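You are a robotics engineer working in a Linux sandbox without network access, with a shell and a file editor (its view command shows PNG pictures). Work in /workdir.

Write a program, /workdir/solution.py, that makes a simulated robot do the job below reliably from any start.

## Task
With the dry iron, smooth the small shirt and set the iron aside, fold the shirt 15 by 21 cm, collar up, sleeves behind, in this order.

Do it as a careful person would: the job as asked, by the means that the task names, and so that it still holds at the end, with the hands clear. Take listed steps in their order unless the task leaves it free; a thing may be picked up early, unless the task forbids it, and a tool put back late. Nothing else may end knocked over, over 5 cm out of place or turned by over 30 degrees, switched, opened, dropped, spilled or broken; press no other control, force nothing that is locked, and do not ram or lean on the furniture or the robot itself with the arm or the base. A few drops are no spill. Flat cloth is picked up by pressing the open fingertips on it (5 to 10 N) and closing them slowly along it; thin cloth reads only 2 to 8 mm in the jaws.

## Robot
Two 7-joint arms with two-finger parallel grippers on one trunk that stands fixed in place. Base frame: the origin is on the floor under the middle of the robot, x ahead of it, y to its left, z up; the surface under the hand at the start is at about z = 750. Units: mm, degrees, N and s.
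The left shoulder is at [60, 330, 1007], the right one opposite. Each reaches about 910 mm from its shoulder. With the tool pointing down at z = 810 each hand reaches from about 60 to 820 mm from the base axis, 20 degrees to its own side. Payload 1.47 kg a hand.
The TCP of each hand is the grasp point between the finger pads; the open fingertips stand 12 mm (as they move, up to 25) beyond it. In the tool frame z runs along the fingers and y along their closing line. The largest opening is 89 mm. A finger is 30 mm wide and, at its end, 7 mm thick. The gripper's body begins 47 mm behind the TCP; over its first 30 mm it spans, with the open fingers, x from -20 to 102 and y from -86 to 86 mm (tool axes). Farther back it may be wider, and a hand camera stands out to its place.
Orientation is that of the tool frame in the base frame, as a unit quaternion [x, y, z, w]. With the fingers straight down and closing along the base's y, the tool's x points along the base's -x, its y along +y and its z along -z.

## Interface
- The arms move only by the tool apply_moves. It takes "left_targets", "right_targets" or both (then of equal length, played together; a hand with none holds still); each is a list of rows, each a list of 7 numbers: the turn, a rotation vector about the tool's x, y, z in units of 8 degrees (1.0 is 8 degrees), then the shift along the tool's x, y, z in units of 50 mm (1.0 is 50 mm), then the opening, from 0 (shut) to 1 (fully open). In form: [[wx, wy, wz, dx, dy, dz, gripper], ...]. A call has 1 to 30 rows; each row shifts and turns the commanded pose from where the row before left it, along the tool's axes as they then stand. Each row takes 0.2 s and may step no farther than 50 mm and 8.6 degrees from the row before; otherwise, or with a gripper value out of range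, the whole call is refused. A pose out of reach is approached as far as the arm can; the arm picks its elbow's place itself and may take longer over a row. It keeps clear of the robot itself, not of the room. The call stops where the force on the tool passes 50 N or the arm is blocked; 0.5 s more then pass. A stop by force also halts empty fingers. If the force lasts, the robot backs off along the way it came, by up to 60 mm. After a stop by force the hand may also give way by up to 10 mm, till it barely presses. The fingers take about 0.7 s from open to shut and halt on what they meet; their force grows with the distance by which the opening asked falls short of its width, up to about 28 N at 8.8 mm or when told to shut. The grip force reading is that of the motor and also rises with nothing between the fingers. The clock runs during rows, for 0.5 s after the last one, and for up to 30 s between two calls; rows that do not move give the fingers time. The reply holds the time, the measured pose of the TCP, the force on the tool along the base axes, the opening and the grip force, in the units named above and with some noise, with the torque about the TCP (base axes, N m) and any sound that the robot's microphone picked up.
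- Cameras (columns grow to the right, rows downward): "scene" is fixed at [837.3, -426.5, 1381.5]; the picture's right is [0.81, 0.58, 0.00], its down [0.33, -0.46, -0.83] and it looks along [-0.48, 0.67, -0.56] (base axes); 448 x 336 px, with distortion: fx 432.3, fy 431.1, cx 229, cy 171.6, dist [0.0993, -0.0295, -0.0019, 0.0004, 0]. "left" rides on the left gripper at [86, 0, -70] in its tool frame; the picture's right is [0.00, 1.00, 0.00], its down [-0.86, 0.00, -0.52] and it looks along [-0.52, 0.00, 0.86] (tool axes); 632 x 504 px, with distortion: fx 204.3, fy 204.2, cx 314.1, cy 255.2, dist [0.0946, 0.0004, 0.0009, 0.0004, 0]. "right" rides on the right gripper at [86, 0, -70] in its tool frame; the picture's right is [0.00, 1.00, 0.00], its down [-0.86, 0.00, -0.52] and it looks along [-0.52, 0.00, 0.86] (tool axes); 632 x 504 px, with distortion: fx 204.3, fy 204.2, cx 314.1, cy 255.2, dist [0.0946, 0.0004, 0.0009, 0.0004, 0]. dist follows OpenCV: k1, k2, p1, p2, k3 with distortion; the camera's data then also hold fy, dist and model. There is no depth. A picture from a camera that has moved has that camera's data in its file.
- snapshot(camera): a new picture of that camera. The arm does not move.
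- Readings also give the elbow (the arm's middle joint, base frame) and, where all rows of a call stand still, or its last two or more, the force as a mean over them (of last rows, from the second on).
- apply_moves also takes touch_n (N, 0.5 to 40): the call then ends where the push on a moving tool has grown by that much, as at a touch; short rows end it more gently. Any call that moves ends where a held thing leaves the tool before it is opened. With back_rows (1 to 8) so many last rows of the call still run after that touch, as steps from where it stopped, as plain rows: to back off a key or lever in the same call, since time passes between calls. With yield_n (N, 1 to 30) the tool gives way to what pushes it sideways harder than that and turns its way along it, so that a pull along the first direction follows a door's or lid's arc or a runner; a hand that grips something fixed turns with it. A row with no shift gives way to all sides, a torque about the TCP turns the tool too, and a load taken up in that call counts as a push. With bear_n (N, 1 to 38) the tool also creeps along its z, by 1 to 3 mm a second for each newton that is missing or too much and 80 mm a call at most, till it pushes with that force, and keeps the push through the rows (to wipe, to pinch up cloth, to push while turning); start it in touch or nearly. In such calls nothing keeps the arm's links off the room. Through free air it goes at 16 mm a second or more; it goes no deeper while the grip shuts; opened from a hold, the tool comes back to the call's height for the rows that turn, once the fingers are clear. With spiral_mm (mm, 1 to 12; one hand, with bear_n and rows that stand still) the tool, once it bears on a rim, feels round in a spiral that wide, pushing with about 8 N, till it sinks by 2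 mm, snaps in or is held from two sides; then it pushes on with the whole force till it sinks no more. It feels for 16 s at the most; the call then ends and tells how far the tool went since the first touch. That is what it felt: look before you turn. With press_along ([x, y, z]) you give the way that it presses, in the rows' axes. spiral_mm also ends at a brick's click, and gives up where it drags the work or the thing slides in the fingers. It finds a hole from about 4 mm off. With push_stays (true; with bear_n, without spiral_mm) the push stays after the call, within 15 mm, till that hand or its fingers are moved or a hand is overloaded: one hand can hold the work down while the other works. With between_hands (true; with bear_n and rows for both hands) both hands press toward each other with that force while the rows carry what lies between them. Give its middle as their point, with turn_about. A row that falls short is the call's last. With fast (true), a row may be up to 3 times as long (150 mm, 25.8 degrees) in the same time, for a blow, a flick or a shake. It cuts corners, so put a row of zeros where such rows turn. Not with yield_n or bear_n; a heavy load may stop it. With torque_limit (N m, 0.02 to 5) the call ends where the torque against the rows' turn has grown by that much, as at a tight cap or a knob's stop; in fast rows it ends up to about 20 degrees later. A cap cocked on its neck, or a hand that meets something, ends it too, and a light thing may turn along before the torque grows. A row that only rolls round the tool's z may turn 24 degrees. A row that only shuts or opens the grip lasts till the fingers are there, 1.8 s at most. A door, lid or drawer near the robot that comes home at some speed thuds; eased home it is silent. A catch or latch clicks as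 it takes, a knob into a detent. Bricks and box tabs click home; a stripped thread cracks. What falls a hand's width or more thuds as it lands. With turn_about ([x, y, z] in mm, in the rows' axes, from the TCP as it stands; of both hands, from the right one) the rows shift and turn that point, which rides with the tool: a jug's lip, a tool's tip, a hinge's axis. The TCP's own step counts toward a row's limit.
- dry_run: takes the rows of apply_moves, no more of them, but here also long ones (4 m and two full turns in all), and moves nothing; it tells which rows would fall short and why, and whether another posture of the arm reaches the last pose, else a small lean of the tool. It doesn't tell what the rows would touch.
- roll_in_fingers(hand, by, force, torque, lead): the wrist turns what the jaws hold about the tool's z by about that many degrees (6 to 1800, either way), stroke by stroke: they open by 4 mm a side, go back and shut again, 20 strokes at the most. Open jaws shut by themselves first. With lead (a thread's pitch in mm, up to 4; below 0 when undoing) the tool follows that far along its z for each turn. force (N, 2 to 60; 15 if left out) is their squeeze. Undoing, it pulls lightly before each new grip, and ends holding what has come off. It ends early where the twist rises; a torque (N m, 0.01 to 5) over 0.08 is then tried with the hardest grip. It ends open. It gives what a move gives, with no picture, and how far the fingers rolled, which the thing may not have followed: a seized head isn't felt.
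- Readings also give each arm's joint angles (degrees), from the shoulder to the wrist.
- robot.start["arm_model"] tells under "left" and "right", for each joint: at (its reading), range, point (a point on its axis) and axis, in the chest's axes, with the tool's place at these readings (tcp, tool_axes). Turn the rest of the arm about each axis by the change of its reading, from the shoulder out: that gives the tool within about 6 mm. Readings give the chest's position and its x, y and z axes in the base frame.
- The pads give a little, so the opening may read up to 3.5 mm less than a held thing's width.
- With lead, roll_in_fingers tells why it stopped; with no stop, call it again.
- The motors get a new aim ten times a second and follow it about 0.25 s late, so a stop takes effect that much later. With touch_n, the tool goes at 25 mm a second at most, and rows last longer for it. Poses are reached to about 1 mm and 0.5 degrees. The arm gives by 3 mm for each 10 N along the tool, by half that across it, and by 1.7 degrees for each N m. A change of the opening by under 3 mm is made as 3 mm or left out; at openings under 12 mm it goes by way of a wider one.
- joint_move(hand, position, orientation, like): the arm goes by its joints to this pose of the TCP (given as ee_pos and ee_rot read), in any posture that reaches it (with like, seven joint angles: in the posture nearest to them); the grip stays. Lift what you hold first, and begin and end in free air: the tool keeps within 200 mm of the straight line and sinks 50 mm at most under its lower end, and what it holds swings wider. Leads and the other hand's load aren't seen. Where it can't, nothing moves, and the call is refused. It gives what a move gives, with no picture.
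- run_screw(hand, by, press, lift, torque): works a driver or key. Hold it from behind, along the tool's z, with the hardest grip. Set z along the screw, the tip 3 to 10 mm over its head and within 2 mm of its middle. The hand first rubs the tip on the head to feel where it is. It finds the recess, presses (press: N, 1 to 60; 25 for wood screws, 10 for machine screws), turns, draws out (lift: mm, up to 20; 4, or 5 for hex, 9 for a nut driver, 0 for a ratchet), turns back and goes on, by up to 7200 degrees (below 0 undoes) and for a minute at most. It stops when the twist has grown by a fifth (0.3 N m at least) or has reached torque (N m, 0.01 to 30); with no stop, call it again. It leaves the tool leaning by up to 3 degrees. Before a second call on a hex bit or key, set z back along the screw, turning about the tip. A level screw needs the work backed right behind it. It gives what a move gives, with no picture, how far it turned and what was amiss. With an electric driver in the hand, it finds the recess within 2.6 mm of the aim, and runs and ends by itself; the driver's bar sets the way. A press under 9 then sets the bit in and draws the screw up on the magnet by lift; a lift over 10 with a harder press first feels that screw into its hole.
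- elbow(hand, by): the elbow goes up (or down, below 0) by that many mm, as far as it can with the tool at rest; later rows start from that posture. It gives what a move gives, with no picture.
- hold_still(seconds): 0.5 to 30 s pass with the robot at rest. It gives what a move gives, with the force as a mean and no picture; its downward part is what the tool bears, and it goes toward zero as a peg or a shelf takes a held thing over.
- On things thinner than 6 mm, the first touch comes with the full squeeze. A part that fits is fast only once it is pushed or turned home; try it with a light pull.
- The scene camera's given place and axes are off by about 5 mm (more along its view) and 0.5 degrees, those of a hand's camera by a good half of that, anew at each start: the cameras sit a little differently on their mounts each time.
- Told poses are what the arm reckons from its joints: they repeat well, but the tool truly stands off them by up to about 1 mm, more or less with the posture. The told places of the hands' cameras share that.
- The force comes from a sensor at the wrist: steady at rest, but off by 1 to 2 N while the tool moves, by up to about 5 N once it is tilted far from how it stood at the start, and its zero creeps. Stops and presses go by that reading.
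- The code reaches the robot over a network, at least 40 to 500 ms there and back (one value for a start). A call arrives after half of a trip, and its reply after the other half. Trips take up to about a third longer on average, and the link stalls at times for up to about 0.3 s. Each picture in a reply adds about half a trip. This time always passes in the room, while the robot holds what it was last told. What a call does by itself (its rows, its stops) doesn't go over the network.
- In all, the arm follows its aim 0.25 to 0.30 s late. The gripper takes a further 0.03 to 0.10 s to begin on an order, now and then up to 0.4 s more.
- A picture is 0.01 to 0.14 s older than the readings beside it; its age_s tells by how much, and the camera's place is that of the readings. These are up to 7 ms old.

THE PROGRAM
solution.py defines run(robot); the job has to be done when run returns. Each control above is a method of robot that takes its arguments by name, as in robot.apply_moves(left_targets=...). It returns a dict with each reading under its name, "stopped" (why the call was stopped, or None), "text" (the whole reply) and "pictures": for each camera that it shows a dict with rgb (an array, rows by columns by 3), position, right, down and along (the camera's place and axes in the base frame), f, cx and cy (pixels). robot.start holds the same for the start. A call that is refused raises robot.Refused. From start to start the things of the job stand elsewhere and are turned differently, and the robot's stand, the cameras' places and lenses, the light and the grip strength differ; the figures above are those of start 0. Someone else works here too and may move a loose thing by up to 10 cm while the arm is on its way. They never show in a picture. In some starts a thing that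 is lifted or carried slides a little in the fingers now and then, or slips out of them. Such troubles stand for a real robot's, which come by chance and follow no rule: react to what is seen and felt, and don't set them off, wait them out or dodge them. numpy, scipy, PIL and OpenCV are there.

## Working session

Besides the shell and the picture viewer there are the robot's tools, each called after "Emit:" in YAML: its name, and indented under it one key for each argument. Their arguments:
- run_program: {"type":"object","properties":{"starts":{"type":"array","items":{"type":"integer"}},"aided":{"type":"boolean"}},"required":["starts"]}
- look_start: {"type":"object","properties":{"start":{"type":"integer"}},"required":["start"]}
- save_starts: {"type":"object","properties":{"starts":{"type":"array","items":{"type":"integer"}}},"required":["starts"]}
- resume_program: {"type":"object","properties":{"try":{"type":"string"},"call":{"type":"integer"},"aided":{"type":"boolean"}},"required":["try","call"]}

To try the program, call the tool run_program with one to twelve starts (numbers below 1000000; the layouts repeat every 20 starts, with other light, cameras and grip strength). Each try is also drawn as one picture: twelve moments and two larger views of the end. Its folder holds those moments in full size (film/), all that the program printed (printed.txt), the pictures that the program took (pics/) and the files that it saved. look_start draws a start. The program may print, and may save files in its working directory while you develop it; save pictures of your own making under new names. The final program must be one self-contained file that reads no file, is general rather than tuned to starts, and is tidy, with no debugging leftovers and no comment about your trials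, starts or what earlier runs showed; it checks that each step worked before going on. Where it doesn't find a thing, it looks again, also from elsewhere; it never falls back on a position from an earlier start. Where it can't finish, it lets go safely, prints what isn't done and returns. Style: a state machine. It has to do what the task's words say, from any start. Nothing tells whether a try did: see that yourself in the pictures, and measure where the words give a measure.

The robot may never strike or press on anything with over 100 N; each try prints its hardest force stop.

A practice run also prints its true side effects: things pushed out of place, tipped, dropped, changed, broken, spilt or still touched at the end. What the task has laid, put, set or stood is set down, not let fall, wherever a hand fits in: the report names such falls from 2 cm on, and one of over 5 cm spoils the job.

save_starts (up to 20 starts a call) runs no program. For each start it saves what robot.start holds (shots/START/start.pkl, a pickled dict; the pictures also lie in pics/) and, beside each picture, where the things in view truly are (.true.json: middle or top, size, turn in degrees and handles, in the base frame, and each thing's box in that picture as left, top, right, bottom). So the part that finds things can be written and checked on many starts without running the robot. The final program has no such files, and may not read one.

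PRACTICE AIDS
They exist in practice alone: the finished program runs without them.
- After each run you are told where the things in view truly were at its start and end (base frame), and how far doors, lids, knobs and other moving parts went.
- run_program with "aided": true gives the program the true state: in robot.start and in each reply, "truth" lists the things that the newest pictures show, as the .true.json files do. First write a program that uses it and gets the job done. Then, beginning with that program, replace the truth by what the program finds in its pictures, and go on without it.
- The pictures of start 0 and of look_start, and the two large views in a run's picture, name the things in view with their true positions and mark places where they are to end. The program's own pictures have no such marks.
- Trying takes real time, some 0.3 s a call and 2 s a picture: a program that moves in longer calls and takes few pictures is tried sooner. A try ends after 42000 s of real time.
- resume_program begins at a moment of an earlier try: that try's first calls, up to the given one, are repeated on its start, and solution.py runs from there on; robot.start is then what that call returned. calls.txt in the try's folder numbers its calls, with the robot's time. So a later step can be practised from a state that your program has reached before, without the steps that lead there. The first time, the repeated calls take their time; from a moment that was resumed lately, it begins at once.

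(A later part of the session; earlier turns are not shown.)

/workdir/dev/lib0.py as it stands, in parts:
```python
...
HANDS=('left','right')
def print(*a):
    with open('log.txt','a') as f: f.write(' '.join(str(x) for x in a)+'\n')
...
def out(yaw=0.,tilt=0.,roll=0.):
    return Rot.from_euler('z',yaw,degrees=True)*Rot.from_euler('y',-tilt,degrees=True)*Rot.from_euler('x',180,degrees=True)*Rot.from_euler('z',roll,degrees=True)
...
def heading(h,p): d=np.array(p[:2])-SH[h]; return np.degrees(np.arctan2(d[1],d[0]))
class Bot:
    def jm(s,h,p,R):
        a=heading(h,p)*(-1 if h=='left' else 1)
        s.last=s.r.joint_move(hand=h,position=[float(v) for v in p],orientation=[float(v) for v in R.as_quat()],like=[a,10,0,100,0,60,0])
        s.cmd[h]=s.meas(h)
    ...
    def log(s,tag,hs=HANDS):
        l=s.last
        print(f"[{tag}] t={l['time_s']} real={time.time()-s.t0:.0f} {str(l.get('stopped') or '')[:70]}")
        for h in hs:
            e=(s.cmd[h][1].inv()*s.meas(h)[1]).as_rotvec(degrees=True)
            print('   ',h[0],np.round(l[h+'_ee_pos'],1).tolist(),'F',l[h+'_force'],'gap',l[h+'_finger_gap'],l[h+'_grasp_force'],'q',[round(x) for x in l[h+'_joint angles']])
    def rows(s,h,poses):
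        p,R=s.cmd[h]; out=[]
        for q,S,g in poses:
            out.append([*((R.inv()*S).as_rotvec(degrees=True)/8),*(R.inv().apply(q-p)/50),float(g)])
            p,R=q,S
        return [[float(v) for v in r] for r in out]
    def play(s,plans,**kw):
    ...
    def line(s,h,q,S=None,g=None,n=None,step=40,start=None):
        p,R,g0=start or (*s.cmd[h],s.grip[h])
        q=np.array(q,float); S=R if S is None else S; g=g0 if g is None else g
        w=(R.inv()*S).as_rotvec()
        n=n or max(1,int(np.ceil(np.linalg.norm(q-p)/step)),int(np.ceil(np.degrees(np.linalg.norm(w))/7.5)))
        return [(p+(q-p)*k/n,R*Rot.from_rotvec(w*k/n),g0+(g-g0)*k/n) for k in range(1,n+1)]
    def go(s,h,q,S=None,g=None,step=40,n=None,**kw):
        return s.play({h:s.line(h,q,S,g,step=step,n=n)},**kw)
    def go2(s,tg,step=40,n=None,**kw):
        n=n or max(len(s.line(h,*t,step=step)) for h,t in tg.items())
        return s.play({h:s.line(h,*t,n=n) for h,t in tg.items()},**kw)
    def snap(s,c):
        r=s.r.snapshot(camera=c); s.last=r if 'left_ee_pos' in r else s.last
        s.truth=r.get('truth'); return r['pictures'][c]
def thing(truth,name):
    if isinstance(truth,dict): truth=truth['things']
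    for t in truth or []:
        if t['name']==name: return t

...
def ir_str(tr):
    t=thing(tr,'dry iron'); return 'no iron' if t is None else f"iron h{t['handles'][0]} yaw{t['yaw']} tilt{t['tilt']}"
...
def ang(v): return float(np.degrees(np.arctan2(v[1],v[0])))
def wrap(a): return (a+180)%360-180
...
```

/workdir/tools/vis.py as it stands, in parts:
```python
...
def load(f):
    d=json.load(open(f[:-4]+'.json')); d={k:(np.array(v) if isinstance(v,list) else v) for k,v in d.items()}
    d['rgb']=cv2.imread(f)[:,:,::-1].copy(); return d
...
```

```bash
cd /workdir && cat dev/e2.py && cat dev/e3.py && cat tools/vis.py tools/sheet.py && cat shots/19/*.true.json shots/19/pics/*scene*.true.json 2>/dev/null | head -150
```

```text
def iron_test(robot,b,tr):
    iron=thing(tr,'dry iron'); sh=thing(tr,'small shirt'); O,u,v=frame(sh)
    h=np.array(iron['handles'][0]); c=np.array(sh['centre']); L=('left',)
    b.jm('right',[330,-380,950],out(50,40)); b.log('jm')
    R=out(0,20)
    b.jm('left',h+[-30,0,120],R); b.log('jm',L); b.snap('left')
    b.go('left',h+[4,0,-2],R,g=0.6,step=25); b.log('at',L)
    b.go('left',b.cmd['left'][0],g=0.); b.log('shut',L)
    b.go('left',b.cmd['left'][0]+[0,0,40],step=10); b.log('lift',L)
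    b.last=robot.hold_still(seconds=0.5); b.log('still',L)
    b.snap('left'); print(thing(b.truth,'dry iron'))
    b.go('left',[c[0]-60,c[1]+60,b.cmd['left'][0][2]-15],out(-20,20),step=35); b.log('over shirt',L)
    b.snap('scene'); print(thing(b.truth,'dry iron'))
    b.go('left',b.cmd['left'][0]-[0,0,50],step=5,touch_n=5); b.log('touch',L)
    dn=[float(x) for x in b.cmd['left'][1].inv().apply([0,0,-1])]
    b.go('left',b.cmd['left'][0],n=4,bear_n=3,press_along=dn); b.log('bear',L); print(b.last['text'])
    b.go('left',b.cmd['left'][0]+[100,0,0],step=15,bear_n=3,press_along=dn); b.log('stroke',L)
    b.snap('right');print(thing(b.truth,'dry iron'));print(thing(b.truth,'small shirt'))
    b.go('left',b.cmd['left'][0]+[0,-150,0],step=15); b.log('stroke',L)
    b.snap('right');print(thing(b.truth,'dry iron'));print(thing(b.truth,'small shirt'))
    b.go('left',b.cmd['left'][0]+[-120,0,0],step=15); b.log('stroke',L)
    b.snap('scene');print(thing(b.truth,'dry iron'));print(thing(b.truth,'small shirt'))
    b.last=robot.hold_still(seconds=20); b.log('still',L)
    b.go('left',b.cmd['left'][0]+[0,0,50],step=15); b.log('up',L)
    b.go('left',h+[4,0,30],R,step=35); b.log('over rest',L); b.snap('scene'); print(thing(b.truth,'dry iron'))
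    b.go('left',b.cmd['left'][0]-[0,0,50],step=5,touch_n=8); b.log('touch',L)
    b.go('left',b.cmd['left'][0],g=0.6); b.go('left',b.cmd['left'][0]+[-40,0,120]); b.log('off',L)
    b.go('right',[c[0]-170,c[1],980],out(0,31)); b.snap('right');print(thing(b.truth,'small shirt'))

def fold_test(robot,b,tr,style):
    sh=thing(tr,'small shirt'); O,u,v=frame(sh); c=np.array(sh['centre'])
    yaw=np.degrees(np.arctan2(-v[0],v[1]))
    def W(U,V,z): return np.r_[O+U*u+V*v,z]
    s=-1; op=style['op']; g=op/89
    G={'right':(28,154-10-op/2),'left':(232,212-10-op/2)}
    Rr={'right':out(yaw,0),'left':out(yaw,0)}
    if style.get('along'):
        G={'right':(40,138),'left':(232,190)}
        Rr={'right':out(yaw+90,0),'left':out(yaw-90,20)}
    b.jm('right',W(G['right'][0],s*G['right'][1],900),Rr['right'])
    b.jm('left',W(G['left'][0],s*G['left'][1]+60,900),Rr['left']); b.log('jm')
    b.go2({h:(W(G[h][0],s*G[h][1],790),Rr[h],g) for h in HANDS}); b.log('low')
    for h in HANDS:
        b.go(h,b.cmd[h][0]-[0,0,35],step=5,touch_n=4); b.log('touch',(h,))
        dn=[float(x) for x in b.cmd[h][1].inv().apply([0,0,-1])]
        p,R=b.cmd[h]; n=style['n']
        sh_=-s*np.r_[v,0]*op/2*style.get('asym',0)
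        b.play({h:[(p,R,g)]*2+[(p+sh_*k/n,R,g*(1-k/n)) for k in range(1,n+1)]+[(p+sh_,R,0)]*2},bear_n=7,press_along=dn); b.log('pinch',(h,))
        b.snap(h)
    P0={h:b.cmd[h][0] for h in HANDS}
    def at(h,th):
        d=s*((P0[h][:2]-O)@v)-75
        p=P0[h].copy(); p[:2]+=s*v*d*(np.cos(th)-1); p[2]+=max(0,d-8)*np.sin(th)+10*th/np.pi+4
        return (p,Rr[h],0)
    for a0,a1 in ((0,90),(90,180)):
        b.play({h:[at(h,t) for t in np.radians(np.linspace(a0,a1,9)[1:])] for h in HANDS}); b.log('arc')
        b.snap('scene'); print(thing(b.truth,'small shirt'))
    b.go2({h:(b.cmd[h][0],None,0.45) for h in HANDS},n=3)
    b.go2({h:(b.cmd[h][0]+[0,0,60],None,0.45) for h in HANDS},n=3); b.log('up'); b.snap('scene')
    b.go2({'left':([400,300,950],out(0,0),1),'right':([c[0]-150,c[1],960],out(0,31),1)}); b.log('look')
    b.snap('right'); print(thing(b.truth,'small shirt'))

def run(robot):
    b=Bot(robot); tr=robot.start['truth']; c=thing(tr,'small shirt')['centre']
    k=(round(c[0]/50),round((c[1]-30)/50))
    if k==(10,-2): iron_test(robot,b,tr)
    elif k==(11,-2): fold_test(robot,b,tr,dict(op=30,n=6,asym=1))
    elif k==(9,-3): fold_test(robot,b,tr,dict(op=45,n=8,asym=0))
    else: fold_test(robot,b,tr,dict(op=36,n=7,along=1))
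def iron_test(robot,b,tr,tilt,dz,offs):
    iron=thing(tr,'dry iron'); L=('left',)
    h=np.array(iron['handles'][0]); R=out(0,tilt)
    b.jm('left',h+[-20,0,70],R)
    for dx in offs:
        b.go('left',h+[dx,0,dz],R,g=0.5,step=25)
        b.go('left',b.cmd['left'][0],g=0.); b.log(f'shut {dx}',L)
        b.go('left',b.cmd['left'][0]+[0,0,50],step=10)
        print('  lifted',{k:v for k,v in thing(b.last['truth'],'dry iron').items() if k in('centre','yaw','tilt','handles')})
        b.last=robot.hold_still(seconds=1.0); b.log('still',L)
        print('  ',{k:v for k,v in thing(b.last['truth'],'dry iron').items() if k in('centre','yaw','tilt','handles')})
        b.snap('scene')
        b.go('left',h+[dx,0,dz-1],step=10); b.log('down',L)
        b.go('left',b.cmd['left'][0],g=0.5)
        iron=thing(b.last['truth'],'dry iron'); h=np.array(iron['handles'][0]); R=out(iron['yaw'],tilt)
        print('  ',{k:v for k,v in iron.items() if k in('centre','yaw','tilt','handles')})

def dry(robot,b,plans):
    r=robot.dry_run(**{h+'_targets':b.rows(h,pl) for h,pl in plans.items()})
    return r
def dry_test(robot,b,tr):
    sh=thing(tr,'small shirt'); O,u,v=frame(sh)
    def W(U,V,z): return np.r_[O+U*u+V*v,z]
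    b.jm('right',[380,-300,950],out(10,0)); b.jm('left',[380,300,950],out(-10,0)); b.log('home')
    first=True
    for s in (-1,1):
        own,cross=('right','left') if s<0 else ('left','right')
        G=[(28,130),(232,192)]; G.sort(key=lambda g:W(g[0],s*g[1],0)[0]); G={cross:G[0],own:G[1]}
        def path(h,R):
            U,V=G[h]; d=V-75
            return [(W(U,s*V,860),R,.4),(W(U,s*V,777),R,.4)]+[(W(U,s*(75+d*np.cos(t)),785+(d-8)*np.sin(t)),R,.4) for t in np.radians([45,90,135,180])]
        print('side',s,{h:(np.round(W(G[h][0],s*G[h][1],0)[:2]),round(np.linalg.norm(W(G[h][0],s*G[h][1],0)[:2]-SH[h]))) for h in G})
        for name,yc,yo,tc,to in (('rad',0,0,0,0),('rad',0,0,20,0),('rad',0,0,35,0),('rad',0,0,20,20),('rad',0,0,35,25),('sw',30,0,20,0),('sw',30,0,35,0),('sw',30,30,35,25),('sw',15,15,35,25),('back',130,0,0,0),('back',130,0,0,20)):
            Rc=out(heading(cross,W(G[cross][0],s*G[cross][1],0))+s*yc,tc); Ro=out(heading(own,W(G[own][0],s*G[own][1],0))-s*yo,to)
            r=dry(robot,b,{cross:path(cross,Rc),own:path(own,Ro)})
            if first: print(r); first=False
            print('  ',name,yc,yo,tc,to,'->',r['text'].replace('\n',' | ')[:330])

def run(robot):
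    b=Bot(robot); tr=robot.start['truth']; c=thing(tr,'small shirt')['centre']; n=thing(tr,'small shirt')['neck']
    k=(round(c[0]/50),round((c[1]-30)/50),int(n[0]>c[0]))
    if k==(10,-2,1): iron_test(robot,b,tr,0,-4,[4,-12,20])
    elif k==(10,-3,1): iron_test(robot,b,tr,25,-4,[-12,20,4])
    elif k==(12,-1,0): iron_test(robot,b,tr,0,-14,[4,-12,-24])
    else: dry_test(robot,b,tr)
import json,cv2,numpy as np,pickle
def load(f):
    d=json.load(open(f[:-4]+'.json')); d={k:(np.array(v) if isinstance(v,list) else v) for k,v in d.items()}
    d['rgb']=cv2.imread(f)[:,:,::-1].copy(); return d
def project(c,P):
    D=np.asarray(P,float)-c['position']; z=D@c['along']; z=np.where(z>1,z,np.nan); x=D@c['right']/z; y=D@c['down']/z
    k1,k2,p1,p2,k3=c['dist']; r=x*x+y*y; g=1+k1*r+k2*r*r+k3*r**3
    return np.stack([c['cx']+c['f']*(x*g+2*p1*x*y+p2*(r+2*x*x)),c['cy']+c['fy']*(y*g+p1*(r+2*y*y)+2*p2*x*y)],-1)
def ortho(c,x0,x1,y0,y1,z=752,res=1.):
    """rows: x falling (far at top), cols: y falling (left at left)"""
    X,Y=np.meshgrid(np.arange(x1,x0,-res),np.arange(y1,y0,-res),indexing='ij')
    uv=np.nan_to_num(project(c,np.stack([X,Y,np.full_like(X,z)],-1)),nan=-9).astype(np.float32)
    return cv2.remap(c['rgb'],uv[...,0],uv[...,1],cv2.INTER_CUBIC)
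def grid(im,x0,x1,y0,y1,res,step=50):
    im=im[:,:,::-1].copy()
    for x in range(int(np.ceil(x0/step))*step,int(x1),step):
        r=int(round((x1-x)/res)); cv2.putText(im,str(x),(0,r),0,0.4,(0,255,255),1)
        for y in range(int(np.ceil(y0/step))*step,int(y1),step):
            cv2.drawMarker(im,(int(round((y1-y)/res)),r),(0,200,0),cv2.MARKER_CROSS,5)
    for y in range(int(np.ceil(y0/step))*step,int(y1),step): cv2.putText(im,str(y),(int((y1-y)/res),10),0,0.4,(0,255,255),1)
    return im
import sys,cv2,numpy as np,os
# usage: sheet.py out cols scale files...
o,c,sc=sys.argv[1],int(sys.argv[2]),float(sys.argv[3]); ims=[]
for f in sys.argv[4:]:
    im=cv2.imread(f); ims.append((f,im))
W=int(max(i.shape[1] for _,i in ims)*sc); H=int(max(i.shape[0] for _,i in ims)*sc)
T=[]
for f,im in ims:
    k=min(W/im.shape[1],H/im.shape[0]); im=cv2.resize(im,None,fx=k,fy=k,interpolation=cv2.INTER_AREA if k<1 else cv2.INTER_CUBIC)[:H,:W]
    t=np.zeros((H,W,3),np.uint8); t[:im.shape[0],:im.shape[1]]=im
    cv2.putText(t,f.split('/')[-3][-8:]+'/'+os.path.basename(f)[:-4] if f.count('/')>2 else f[-30:-4],(3,14),0,0.45,(0,255,255),1); T.append(t)
while len(T)%c: T.append(np.zeros((H,W,3),np.uint8))
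cv2.imwrite(o,np.vstack([np.hstack(T[i:i+c]) for i in range(0,len(T),c)]),[1,88])
{"time_s": 0.0, "things": [{"name": "dry iron", "centre": [618.0, 350.0, 816.0], "size": [230.0, 115.0, 113.0], "yaw": 0.0, "tilt": 0, "foot_top_z": [759.0, 872.0], "handles": [[594.0, 352.0, 861.0]], "box": [147, 223, 214, 297]}, {"name": "small shirt", "centre": [504.0, -20.0, 752.0], "corners": [[700.0, 64.0, 754.0], [313.0, 119.0, 751.0], [321.0, -166.0, 751.0], [577.0, -236.0, 755.0]], "top_z": 777.0, "own_corners": [[337.0, -187.0, 751.0], [313.0, 119.0, 751.0], [661.0, 124.0, 753.0], [681.0, -138.0, 754.0]], "lies_open": 1.0, "neck": [704.0, -4.0, 756.0], "box": [62, 138, 197, 237]}, {"name": "handkerchief", "centre": [626.0, -376.0, 751.0], "corners": [[744.0, -259.0, 751.0], [501.0, -245.0, 751.0], [492.0, -483.0, 752.0], [734.0, -496.0, 752.0]], "top_z": 753.0, "own_corners": [[501.0, -245.0, 751.0], [492.0, -483.0, 752.0], [734.0, -496.0, 752.0], [744.0, -259.0, 751.0]], "lies_open": 1.0, "box": [-5, 123, 89, 190]}]}
```

View /workdir/start0/pics/000_scene.png

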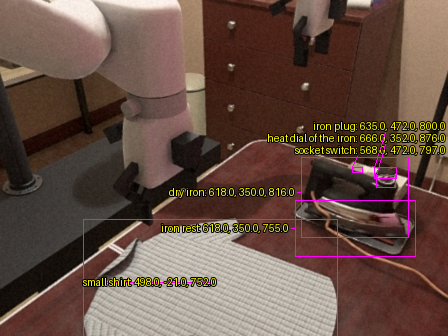

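```bash
cd /workdir && ls -lt out | head -30; ls runs; ls runs/003*/pics | head -40; cat tools/kin.py
```

```text
total 3308
-rw-r--r-- 1 agent agent 611898 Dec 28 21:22 s.jpg
-rw-r--r-- 1 agent agent 211007 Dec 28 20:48 o.jpg
-rw-r--r-- 1 agent agent 385321 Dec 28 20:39 z.jpg
-rw-r--r-- 1 agent agent 664696 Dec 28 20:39 m_left.jpg
-rw-r--r-- 1 agent agent 678765 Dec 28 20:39 m_right.jpg
-rw-r--r-- 1 agent agent 821939 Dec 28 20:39 m_scene.jpg
002_start1
003_start0
004_start1
004_start2
004_start4
004_start7
005_start0
005_start1
005_start12
005_start13
005_start14
005_start16
005_start18
005_start19
005_start2
005_start5
005_start6
005_start8
000_left.json
000_left.png
000_right.json
000_right.png
000_scene.json
000_scene.png
002_left.json
002_left.png
003_right.json
003_right.png
006_left.json
006_left.png
008_left.json
008_left.png
013_left.json
013_left.png
014_scene.json
014_scene.png
016_scene.json
016_scene.png
021_scene.json
021_scene.png
028_right.json
028_right.png
import pickle,numpy as np
from scipy.spatial.transform import Rotation as Rot
from scipy.optimize import least_squares
d=pickle.load(open('/workdir/shots/0/start.pkl','rb'))
AM=d['arm_model']; CH=np.array([0,0,1007.])
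def fk(h,q,full=False):
    m=AM[h]; R=np.eye(3); t=np.zeros(3); pts=[]
    for a,p,q0,qi in zip(m['axis'],m['point'],m['at'],q):
        a=np.array(a)/np.linalg.norm(a); p=np.array(p)
        pts.append(R@p+t+CH)
        S=Rot.from_rotvec(a*np.radians(qi-q0)).as_matrix()
        t=t+R@(p-S@p); R=R@S
    P=R@np.array(m['tcp'])+t+CH; T=R@np.array(m['tool_axes']).T
    return (P,T,pts) if full else (P,T)
def ik(h,P,T,q0):
    rg=np.array(AM[h]['range'])
    def f(q):
        p,t=fk(h,q); return np.r_[p-P,Rot.from_matrix(t@T.T).as_rotvec()*300,0.003*(q-q0)]
    r=least_squares(f,q0,bounds=(rg[:,0],rg[:,1]))
    return r.x,np.linalg.norm(r.fun[:6])
def out(yaw=0,tilt=0): return (Rot.from_euler('z',yaw,degrees=True)*Rot.from_euler('y',-tilt,degrees=True)*Rot.from_euler('x',180,degrees=True))
if __name__=='__main__':
    np.set_printoptions(precision=1,suppress=True)
    for h in AM:
        P,T,pts=fk(h,np.zeros(7),True); print(h,P,T,np.array(pts))
    for z in (762,856):
        for tilt in (0,10,20,30,40,50):
            lo,hi=600,950
            for _ in range(9):
                m=(lo+hi)/2
                q,e=ik('left',np.array([60+m,330,z]),out(0,tilt).as_matrix(),np.array([0,60,0,60,0,60,0.]))
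                if e<0.5: lo=m;ql=q
                else: hi=m
            print(z,tilt,round(lo),ql)
    for P,y,t in (([600,350,856],0,30),([300,100,856],-45,30),([350,-100,856],-45,30),([300,-150,856],-30,30),([400,0,1000],0,31)):
        print(P,ik('left',np.array(P,float),out(y,t).as_matrix(),np.array([30,20,0,100,0,60,0.])))
```

View /workdir/out/o.jpg

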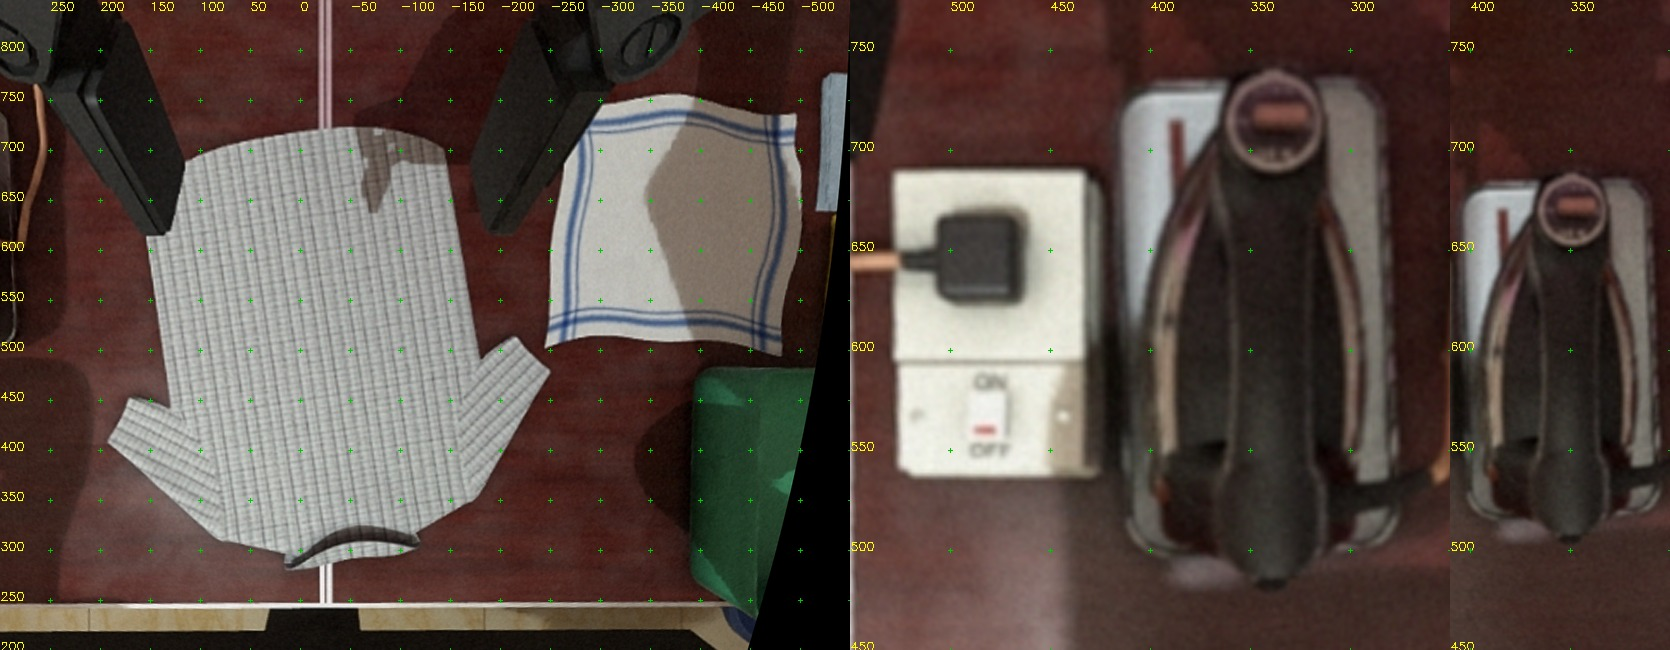

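View /workdir/out/s.jpg

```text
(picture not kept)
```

```bash
cd /workdir && cat > dev/e4.py <<'EOF'

TP=np.array([[0,-154],[0,154],[347,131],[347,-131],[380,0.]])
class Fr:
    def __init__(s,O,u): s.O=np.array(O,float); s.u=np.array(u,float); s.v=np.array([-u[1],u[0]])
    def W(s,U,V,z=None):
        p=s.O+U*s.u+V*s.v; return p if z is None else np.r_[p,z]
    def L(s,p): d=np.array(p[:2])-s.O; return np.array([d@s.u,d@s.v])
def pts(tr):
    t=thing(tr,'small shirt'); return np.array(t['own_corners']+[t['neck']],float)
def fit(tr,idx=(0,1,2,3,4)):
    P=pts(tr)[list(idx),:2]; T=TP[list(idx)]
    a=(P-P.mean(0))@[1,1j]; t=(T-T.mean(0))@[1,1j]; r=(a*t.conj()).sum(); r/=abs(r)
    O=P.mean(0)@[1,1j]-r*(T.mean(0)@[1,1j]); return Fr([O.real,O.imag],[r.real,r.imag])
def rel(tr,F):
    try: return str([[int(round(x)) for x in (*F.L(p),p[2]-750)] for p in pts(tr)])+' top %s'%thing(tr,'small shirt')['top_z']
    except Exception as e: return 'no shirt'
def V3(v): return np.r_[v,0.]
def look(b,c,F,tag,z=975):
    b.go2({'left':([360,330,960],out(0,0),1),'right':([c[0]-165,c[1],z],out(0,31),1)},step=48)
    b.snap('right'); print(tag,rel(b.truth,F))
def hold(p,R,g,n): return [(p,R,g)]*n

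def iron_test(robot,b,tr,tilt,bear,dwell):
    iron=thing(tr,'dry iron'); F=fit(tr); L=('left',); c=F.W(175,0)
    h=np.array(iron['handles'][0]); R=out(0,tilt); gp=h+[-4-8*tilt/25,0,-4]
    b.jm('right',[c[0]-140,c[1],900],out(0,31)); b.snap('right')
    b.go('right',[330,-420,950],out(50,40),step=48)
    b.jm('left',h+[-20,0,70],R)
    b.go('left',gp,R,g=0.5,step=25); b.go('left',gp,g=0.); b.log('shut',L)
    b.go('left',gp+[0,0,35],step=12); print(ir_str(b.last['truth']))
    Ri=out(heading('left',c),tilt)
    b.go('left',F.W(175,0,gp[2]+20),Ri,step=35); b.log('over',L); print(ir_str(b.last['truth']))
    b.go('left',F.W(175,0,gp[2]-12),step=5,touch_n=4); b.log('touch',L)
    dn=[float(x) for x in Ri.inv().apply([0,0,-1])]
    sg=1 if F.v[1]>0 else -1
    for U,V in ((175,0),(50,0),(50,100),(225,110),(225,150),(200,0),(225,-150),(200,-100),(50,-100),(60,0)):
        b.go('left',F.W(U,sg*V,b.cmd['left'][0][2]),Ri,step=18,n=3 if (U,V)==(175,0) else None,bear_n=bear,press_along=dn)
        b.log(f'stroke {U},{V}',L); print('   ',ir_str(b.last['truth']),rel(b.last['truth'],F))
        if V in(100,-150): b.snap('scene')
        if V in(150,-100): b.snap('right')
    if dwell: b.last=robot.hold_still(seconds=dwell); b.log('dwell',L)
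    b.go('left',b.cmd['left'][0]+[0,0,40],step=12); print(ir_str(b.last['truth']))
    b.go('left',gp+[0,0,25],R,step=35); print(ir_str(b.last['truth']))
    b.go('left',gp-[0,0,8],step=5,touch_n=8); b.log('touch',L)
    b.go('left',b.cmd['left'][0],g=0.55); b.go('left',b.cmd['left'][0]+[-40,0,110]); print(ir_str(b.last['truth']))
    b.go('right',[c[0]-140,c[1],900],out(0,31),step=48); b.snap('right')
    look(b,c,F,'end')

def turn(robot,b,F,st):
    c=F.W(175,0); a=ang(F.u); da=min((wrap(90-a),wrap(-90-a)),key=abs); sg=np.sign(da)
    g=st['g']; z=750+14.5+(1-g)*13
    def at(h,f):
        cc=c+np.array([0,25.])*min(1,3*f); t=da*(f-0.5)
        r=st['r']*(1 if h=='left' else -1); e=np.radians(90+t)
        return cc+r*np.array([np.cos(e),np.sin(e)]),out(t+st.get('yaw',0),0)
    hs=HANDS if st['r'] else ('right',)
    b.go2({h:(np.r_[at(h,0)[0],850],at(h,0)[1],g) for h in hs},step=48)
    b.go2({h:(np.r_[at(h,0)[0],z+12],None,g) for h in hs})
    for h in hs: b.go(h,np.r_[at(h,0)[0],z-15],step=5,touch_n=3)
    b.log('touch',hs); z0={h:b.cmd[h][0][2] for h in hs}
    b.play({h:[(np.r_[at(h,f)[0],z0[h]],at(h,f)[1],g) for f in np.r_[0,np.linspace(0,1,17)]] for h in hs},bear_n=st['bear'])
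    b.log('turned',hs); b.snap('scene')
    b.go2({h:(b.cmd[h][0]+[0,0,80],None,g) for h in hs})
    look(b,c+[0,25],F,'after turn'); F=fit(b.truth); print(' frame',F.W(175,0).round(),round(ang(F.u)),rel(b.truth,F)); return F

def side(robot,b,F,s,st,drag=0,only=None):
    o=s*F.v; op=st['op']; g=op/89; across=abs(F.u[1])>0.7
    G={'hem':(22,154),'sleeve':st.get('sleeve',(233,213))}
    if across:
        k=sorted(G,key=lambda k:F.W(G[k][0],0)[1]); who={'right':k[0],'left':k[1]}
        a=ang(F.u if F.u[1]>0 else -F.u); R={'left':out(a),'right':out(a-180)}
    else:
        own,cross=('right','left') if o[1]<0 else ('left','right')
        k=sorted(G,key=lambda k:F.W(G[k][0],0)[0]); who={cross:k[0],own:k[1]}
        a=ang(F.u if F.u[0]>0 else -F.u); R={h:out(a) for h in HANDS}
    along=st.get('along')
    if along: R={h:out(a+(90 if h=='left' else -90)*(-1)) for h in HANDS}
    if only: who={own:only}
    hs=list(who); Vin={}; P={}
    for h in hs:
        U,Ve=G[who[h]]
        if along: Vin[h]=Ve-(30 if who[h]=='hem' else 38); P[h]=F.W(U+(8 if who[h]=='hem' else 0),s*(Vin[h]+15))
        else: Vin[h]=Ve-st['free']-op; P[h]=F.W(U,s*(Vin[h]+op/2))
    if only: b.go2({own:(np.r_[P[own],860],R[own],g),cross:([330,330*(1 if cross=='left' else -1),960],out(0,0),1)},step=48)
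    else:
        mid={h:np.r_[P[h][0],P[h][1] if across else (120 if h=='left' else -120)+F.O[1],900] for h in hs}
        b.go2({h:(mid[h],R[h],g) for h in hs},step=48)
        b.go2({h:(np.r_[P[h],850],R[h],g) for h in hs},step=48)
    b.go2({h:(np.r_[P[h],779],R[h],g) for h in hs},step=30); b.log('low',hs)
    sh=V3(o)*(0 if along else -op/2); ks=[k for k in np.arange(op-7,10,-7)]+[0]
    b.play({h:hold(np.r_[P[h],776],R[h],g,3)+[(np.r_[P[h],776]+sh*(1-k/op),R[h],k/89) for k in ks]+[(np.r_[P[h],776]+sh*1.02,R[h],0)] for h in hs},bear_n=7)
    b.log('pinch',hs); print('  ',rel(b.last['truth'],F)); b.snap(hs[0])
    T0={h:b.cmd[h][0]-[0,0,24] for h in hs}
    axis=np.cross([0,0,1],-V3(o))
    def at(h,th,extra=0,dz=0,g=0):
        d=Vin[h]-75; f=th/np.pi
        p=F.W(F.L(T0[h])[0],s*(75+d*np.cos(th)+6*f-extra-(15*(2*f-1) if along else 0)*(1 if f<0.5 else -1)*1),755+0.85*d*np.sin(th)+st.get('h',8)*f+dz)+V3(o)*drag
        S=Rot.from_rotvec(axis*np.radians(st['lean'])*f)*R[h]
        return (p-S.apply([0,0,24]),S,g)
    pl={h:[] for h in hs}
    if drag:
        n=int(drag/22)+1
        for h in hs: pl[h]=b.line(h,at(h,0,dz=5)[0],n=n)
        b.play(pl); b.log('drag',hs); print('  ',rel(b.last['truth'],F)); b.snap('scene')
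    b.play({h:[at(h,t) for t in np.radians(np.linspace(0,180,13)[1:])] for h in hs}); b.log('arc',hs)
    b.snap('scene'); b.snap(hs[0]); print('  ',rel(b.truth,F))
    sw=st['sweep']
    b.play({h:[at(h,np.pi,1,0,.3),at(h,np.pi,2,0,.3),at(h,np.pi,2+sw*.5,0,.3),at(h,np.pi,2+sw,2,.3),at(h,np.pi,2+sw*1.3,20,.3),at(h,np.pi,2+sw*1.4,50,.3),at(h,np.pi,2+sw*1.4,90,.3)] for h in hs})
    if only=='sleeve': b.snap('scene'); return
    if not across and not only: b.go2({h:(mid[h],R[h],g) for h in hs},step=48)
    F2=Fr(F.O+o*drag,F.u); look(b,F2.W(175,0),F2,f'after side {s}',z=940)

def half(robot,b,F,st):
    neck=pts(b.truth)[4]; Un,Vn=F.L(neck); F=Fr(F.O+F.u*(Un-380)+F.v*Vn,F.u)
    across=abs(F.u[1])>0.7; h='right'
    a=ang(F.v if (F.v[0]>0 if across else F.v[1]>0) else -F.v); R=out(a)
    op=st['hop']; g=op/89; U0=st['hU']; P=F.W(U0+op/2,0)
    b.go(h,np.r_[P,850],R,g,step=48); b.go(h,np.r_[P,795],step=30); b.snap(h)
    b.go(h,np.r_[P,768],step=5,touch_n=4); b.log('touch',(h,)); p=b.cmd[h][0]
    sh=-V3(F.u)*op/2; ks=[k for k in np.arange(op-8,10,-8)]+[0]
    b.play({h:hold(p,R,g,2)+[(p+sh*(1-k/op),R,k/89) for k in ks]+[(p+sh*1.02,R,0)]},bear_n=6); b.log('pinch',(h,)); b.snap(h)
    axis=np.cross([0,0,1],-V3(F.u)); d=U0-170
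    def at(th,extra=0,dz=0,g=0):
        f=th/np.pi; p=F.W(170+d*np.cos(th)+14*f-extra,0,757+0.85*d*np.sin(th)+18*f+dz)
        S=Rot.from_rotvec(axis*np.radians(st['hlean'])*f)*R
        return (p-S.apply([0,0,24]),S,g)
    T=np.radians(np.linspace(0,180,19)[1:])
    b.play({h:[at(t) for t in T[:10]]}); b.log('top',(h,)); b.snap('scene')
    b.play({h:[at(t) for t in T[10:]]}); b.log('arc',(h,)); b.snap('scene')
    b.play({h:[at(np.pi,1,0,.35),at(np.pi,2,0,.35),at(np.pi,17,2,.35),at(np.pi,35,8,.35),at(np.pi,45,35,.35),at(np.pi,45,80,.35)]})
    look(b,F.W(70,0),F,'after half',z=900); b.snap('scene')

STY={
 19:dict(op=30,free=8,lean=0,sweep=25,hop=44,hU=345,hlean=0),
 39:dict(op=30,free=8,lean=35,sweep=25,hop=44,hU=345,hlean=40),
 59:dict(op=40,free=-15,lean=20,sweep=20,hop=34,hU=325,hlean=40),
 79:dict(op=30,along=1,lean=35,sweep=25,hop=60,hU=330,hlean=40),
 99:dict(op=30,free=8,lean=20,sweep=25,seq=1,hop=44,hU=345,hlean=25),
 119:dict(op=22,free=7,lean=20,sweep=8,sleeve=(255,196),hop=44,hU=345,hlean=25),
 7:dict(op=30,free=8,lean=20,sweep=25,hop=44,hU=345,hlean=40,r=120,g=.5,bear=4),
 27:dict(op=26,free=8,lean=0,sweep=8,hop=50,hU=340,hlean=25,r=0,g=1,bear=5,yaw=10),
 47:dict(op=36,free=4,lean=35,sweep=15,hop=40,hU=350,hlean=40,r=150,g=.15,bear=2.5),
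}
KEY={19:[261.9,675.9,1085.4],39:[396.2,358.1,1057.4],59:[429.7,334.7,1062.7],79:[494.1,412.1,1048.2],99:[373.1,370.7,1093.2],119:[261.7,676.0,1019.7],7:[404.8,361.2,1035.9],27:[469.7,398.4,1064.0],47:[501.4,374.0,1017.7]}
def main(robot):
    b=Bot(robot); tr=robot.start['truth']; c=thing(tr,'small shirt')['centre']
    key=[k for k,v in KEY.items() if np.linalg.norm(np.array(v)-robot.start['left_ee_pos'])<2]
    F=fit(tr); print(key,rel(tr,F))
    if not key:
        if c[0]<520: return iron_test(robot,b,tr,0,10,30)
        if c[1]>-60: return iron_test(robot,b,tr,15,4,0)
        return iron_test(robot,b,tr,25,16,0)
    st=STY[key[0]]; print(st)
    b.jm('left',[380,300,950],out(-10,0)); b.jm('right',[380,-300,950],out(10,0))
    if 'r' in st:
        F=turn(robot,b,F,st); s=-1 if F.v[0]>0 else 1; drag=110
    else: s=1; drag=0
    for i in (0,1):
        if st.get('seq'):
            side(robot,b,F,s,st,only='sleeve'); side(robot,b,F,s,st,only='hem')
        else: side(robot,b,F,s,st,drag=drag)
        if i==0:
            s=-s; drag=0; F=fit(b.truth,(1,2,4) if s>0 else (0,3,4)); print(' frame',F.W(175,0).round(),round(ang(F.u)),rel(b.truth,F))
    half(robot,b,F,st)
def run(robot):
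    try: main(robot)
    except Exception:
        import traceback; print(traceback.format_exc())
EOF
cat > tools/fake.py <<'EOF'
"""kinematic stand-in for the robot: catches coding errors and too-long rows"""
import sys,pickle,json,glob,os,numpy as np,importlib.util
from scipy.spatial.transform import Rotation as Rot
class Refused(Exception): pass
class Fake:
    Refused=Refused
    def __init__(s,n):
        s.start=pickle.load(open(f'/workdir/shots/{n}/start.pkl','rb'))
        th={}
        for f in glob.glob(f'/workdir/shots/{n}/pics/*.true.json'):
            for t in json.load(open(f))['things']: th[t['name']]=t
        s.start['truth']=list(th.values()); s.st=dict(s.start); s.st['stopped']=None; s.st['text']=''; s.t=0; s.n=0
    def rep(s): s.t+=0.8; s.n+=1; s.st['time_s']=round(s.t,1); return dict(s.st)
    def apply_moves(s,left_targets=None,right_targets=None,**kw):
        if left_targets and right_targets: assert len(left_targets)==len(right_targets)
        for h,rows in (('left',left_targets),('right',right_targets)):
            if not rows: continue
            assert len(rows)<=30
            p=np.array(s.st[h+'_ee_pos']); R=Rot.from_quat(s.st[h+'_ee_rot'])
            for r in rows:
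                assert np.linalg.norm(r[:3])*8<=8.6,('turn',r); assert np.linalg.norm(r[3:6])<=1,('shift',r); assert 0<=r[6]<=1
                p=p+R.apply(np.array(r[3:6])*50); R=R*Rot.from_rotvec(np.array(r[:3])*8,degrees=True)
            s.st[h+'_ee_pos']=p.tolist(); s.st[h+'_ee_rot']=R.as_quat().tolist()
        s.t+=0.2*len(left_targets or right_targets); return s.rep()
    def joint_move(s,hand,position,orientation,like=None):
        s.st[hand+'_ee_pos']=position; s.st[hand+'_ee_rot']=orientation; s.t+=3; return s.rep()
    def snapshot(s,camera): return s.rep()
    def hold_still(s,seconds): s.t+=seconds; return s.rep()
    def dry_run(s,**k): return dict(text='every row is in reach')
if __name__=='__main__':
    os.chdir('/tmp'); sp=importlib.util.spec_from_file_location('sol','/workdir/solution.py'); m=importlib.util.module_from_spec(sp); sp.loader.exec_module(m)
    for n in sys.argv[1:]:
        open('log.txt','w').close(); r=Fake(n); m.run(r); t=open('log.txt').read()
        print(n,'calls',r.n,'t',round(r.t),t[t.find('Traceback'):][-600:] if 'Traceback' in t else 'ok')
EOF
cat dev/lib0.py dev/e4.py > solution.py && python tools/fake.py 1 12 14 19 39 59 79 99 119 7 27 47; python tools/fake.py 79; cat /tmp/log.txt | cut -c1-150 | head -40
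```

```text
1 calls 34 t 91 ok
12 calls 33 t 61 ok
14 calls 33 t 60 ok
19 calls 12 t 25 /workdir/solution.py", line 63, in go2
    return s.play({h:s.line(h,*t,n=n) for h,t in tg.items()},**kw)
           ~~~~~~^^^^^^^^^^^^^^^^^^^^^^^^^^^^^^^^^^^^^^^^^^^^^^^^^
  File "/workdir/solution.py", line 44, in play
    s.last=s.r.apply_moves(**a,**kw)
           ~~~~~~~~~~~~~~~^^^^^^^^^^
  File "/workdir/tools/fake.py", line 21, in apply_moves
    assert np.linalg.norm(r[:3])*8<=8.6,('turn',r); assert np.linalg.norm(r[3:6])<=1,('shift',r); assert 0<=r[6]<=1
                                                                                                         ^^^^^^^^^^
AssertionError


39 calls 12 t 25 /workdir/solution.py", line 63, in go2
    return s.play({h:s.line(h,*t,n=n) for h,t in tg.items()},**kw)
           ~~~~~~^^^^^^^^^^^^^^^^^^^^^^^^^^^^^^^^^^^^^^^^^^^^^^^^^
  File "/workdir/solution.py", line 44, in play
    s.last=s.r.apply_moves(**a,**kw)
           ~~~~~~~~~~~~~~~^^^^^^^^^^
  File "/workdir/tools/fake.py", line 21, in apply_moves
    assert np.linalg.norm(r[:3])*8<=8.6,('turn',r); assert np.linalg.norm(r[3:6])<=1,('shift',r); assert 0<=r[6]<=1
                                                                                                         ^^^^^^^^^^
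AssertionError


59 calls 40 t 73 ok
79 calls 12 t 26 /workdir/solution.py", line 63, in go2
    return s.play({h:s.line(h,*t,n=n) for h,t in tg.items()},**kw)
           ~~~~~~^^^^^^^^^^^^^^^^^^^^^^^^^^^^^^^^^^^^^^^^^^^^^^^^^
  File "/workdir/solution.py", line 44, in play
    s.last=s.r.apply_moves(**a,**kw)
           ~~~~~~~~~~~~~~~^^^^^^^^^^
  File "/workdir/tools/fake.py", line 21, in apply_moves
    assert np.linalg.norm(r[:3])*8<=8.6,('turn',r); assert np.linalg.norm(r[3:6])<=1,('shift',r); assert 0<=r[6]<=1
                                                                                                         ^^^^^^^^^^
AssertionError


99 calls 54 t 93 ok
119 calls 40 t 72 ok
7 calls 51 t 95 ok
27 calls 50 t 93 ok
47 calls 51 t 96 ok
79 calls 12 t 26 /workdir/solution.py", line 63, in go2
    return s.play({h:s.line(h,*t,n=n) for h,t in tg.items()},**kw)
           ~~~~~~^^^^^^^^^^^^^^^^^^^^^^^^^^^^^^^^^^^^^^^^^^^^^^^^^
  File "/workdir/solution.py", line 44, in play
    s.last=s.r.apply_moves(**a,**kw)
           ~~~~~~~~~~~~~~~^^^^^^^^^^
  File "/workdir/tools/fake.py", line 21, in apply_moves
    assert np.linalg.norm(r[:3])*8<=8.6,('turn',r); assert np.linalg.norm(r[3:6])<=1,('shift',r); assert 0<=r[6]<=1
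                                                                                                         ^^^^^^^^^^
AssertionError


[79] [[0, -154, 1], [0, 153, 1], [347, 131, 3], [347, -131, 4], [380, 0, 6]] top 777.0
{'op': 30, 'along': 1, 'lean': 35, 'sweep': 25, 'hop': 60, 'hU': 330, 'hlean': 40}
[low] t=14.2 real=0 
    r [344.1, 107.0, 779.0] F [0.0, 0.0, 0.0] gap 88.8 0.0 q [29, 1, 5, 108, 0, 71, -146]
    l [542.5, 173.6, 779.0] F [0.0, 0.0, 0.0] gap 88.8 0.0 q [-82, -18, 62, 111, 16, 78, 156]
[pinch] t=16.4 real=0 
    r [344.1, 107.0, 776.0] F [0.0, 0.0, 0.0] gap 88.8 0.0 q [29, 1, 5, 108, 0, 71, -146]
    l [542.5, 173.6, 776.0] F [0.0, 0.0, 0.0] gap 88.8 0.0 q [-82, -18, 62, 111, 16, 78, 156]
   [[0, -154, 1], [0, 153, 1], [347, 131, 3], [347, -131, 4], [380, 0, 6]] top 777.0
[arc] t=20.4 real=0 
    r [352.4, 1.5, 782.7] F [0.0, 0.0, 0.0] gap 88.8 0.0 q [29, 1, 5, 108, 0, 71, -146]
    l [558.7, -33.5, 782.7] F [0.0, 0.0, 0.0] gap 88.8 0.0 q [-82, -18, 62, 111, 16, 78, 156]
   [[0, -154, 1], [0, 153, 1], [347, 131, 3], [347, -131, 4], [380, 0, 6]] top 777.0
Traceback (most recent call last):
  File "/workdir/solution.py", line 252, in run
    try: main(robot)
         ~~~~^^^^^^^
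  File "/workdir/solution.py", line 247, in main
    else: side(robot,b,F,s,st,drag=drag)
          ~~~~^^^^^^^^^^^^^^^^^^^^^^^^^^
  File "/workdir/solution.py", line 197, in side
    F2=Fr(F.O+o*drag,F.u); look(b,F2.W(175,0),F2,f'after side {s}',z=940)
                           ~~~~^^^^^^^^^^^^^^^^^^^^^^^^^^^^^^^^^^^^^^^^^^
  File "/workdir/solution.py", line 105, in look
    b.go2({'left':([360,330,960],out(0,0),1),'right':([c[0]-165,c[1],z],out(0,31),1)},step=48)
    ~~~~~^^^^^^^^^^^^^^^^^^^^^^^^^^^^^^^^^^^^^^^^^^^^^^^^^^^^^^^^^^^^^^^^^^^^^^^^^^^^^^^^^^^^^
  File "/workdir/solution.py", line 63, in go2
    return s.play({h:s.line(h,*t,n=n) for h,t in tg.items()},**kw)
           ~~~~~~^^^^^^^^^^^^^^^^^^^^^^^^^^^^^^^^^^^^^^^^^^^^^^^^^
  File "/workdir/solution.py", line 44, in play
    s.last=s.r.apply_moves(**a,**kw)
           ~~~~~~~~~~~~~~~^^^^^^^^^^
  File "/workdir/tools/fake.py", line 21, in apply_moves
    assert np.linalg.norm(r[:3])*8<=8.6,('turn',r); assert np.linalg.norm(r[3:6])<=1,('shift',r); assert 0<=r[6]<=1
                                                                                                         ^^^^^^^^^^
AssertionError
```

```bash
cd /workdir && sed -i 's|/50),float(g)\])|/50),min(1.,max(0.,float(g)))])|' dev/lib0.py && cat dev/lib0.py dev/e4.py > solution.py && python tools/fake.py 1 12 14 19 39 59 79 99 119 7 27 47
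```

```text
1 calls 34 t 91 ok
12 calls 33 t 61 ok
14 calls 33 t 60 ok
19 calls 40 t 72 ok
39 calls 40 t 72 ok
59 calls 40 t 73 ok
79 calls 40 t 79 ok
99 calls 54 t 93 ok
119 calls 40 t 72 ok
7 calls 51 t 95 ok
27 calls 50 t 93 ok
47 calls 51 t 96 ok
```

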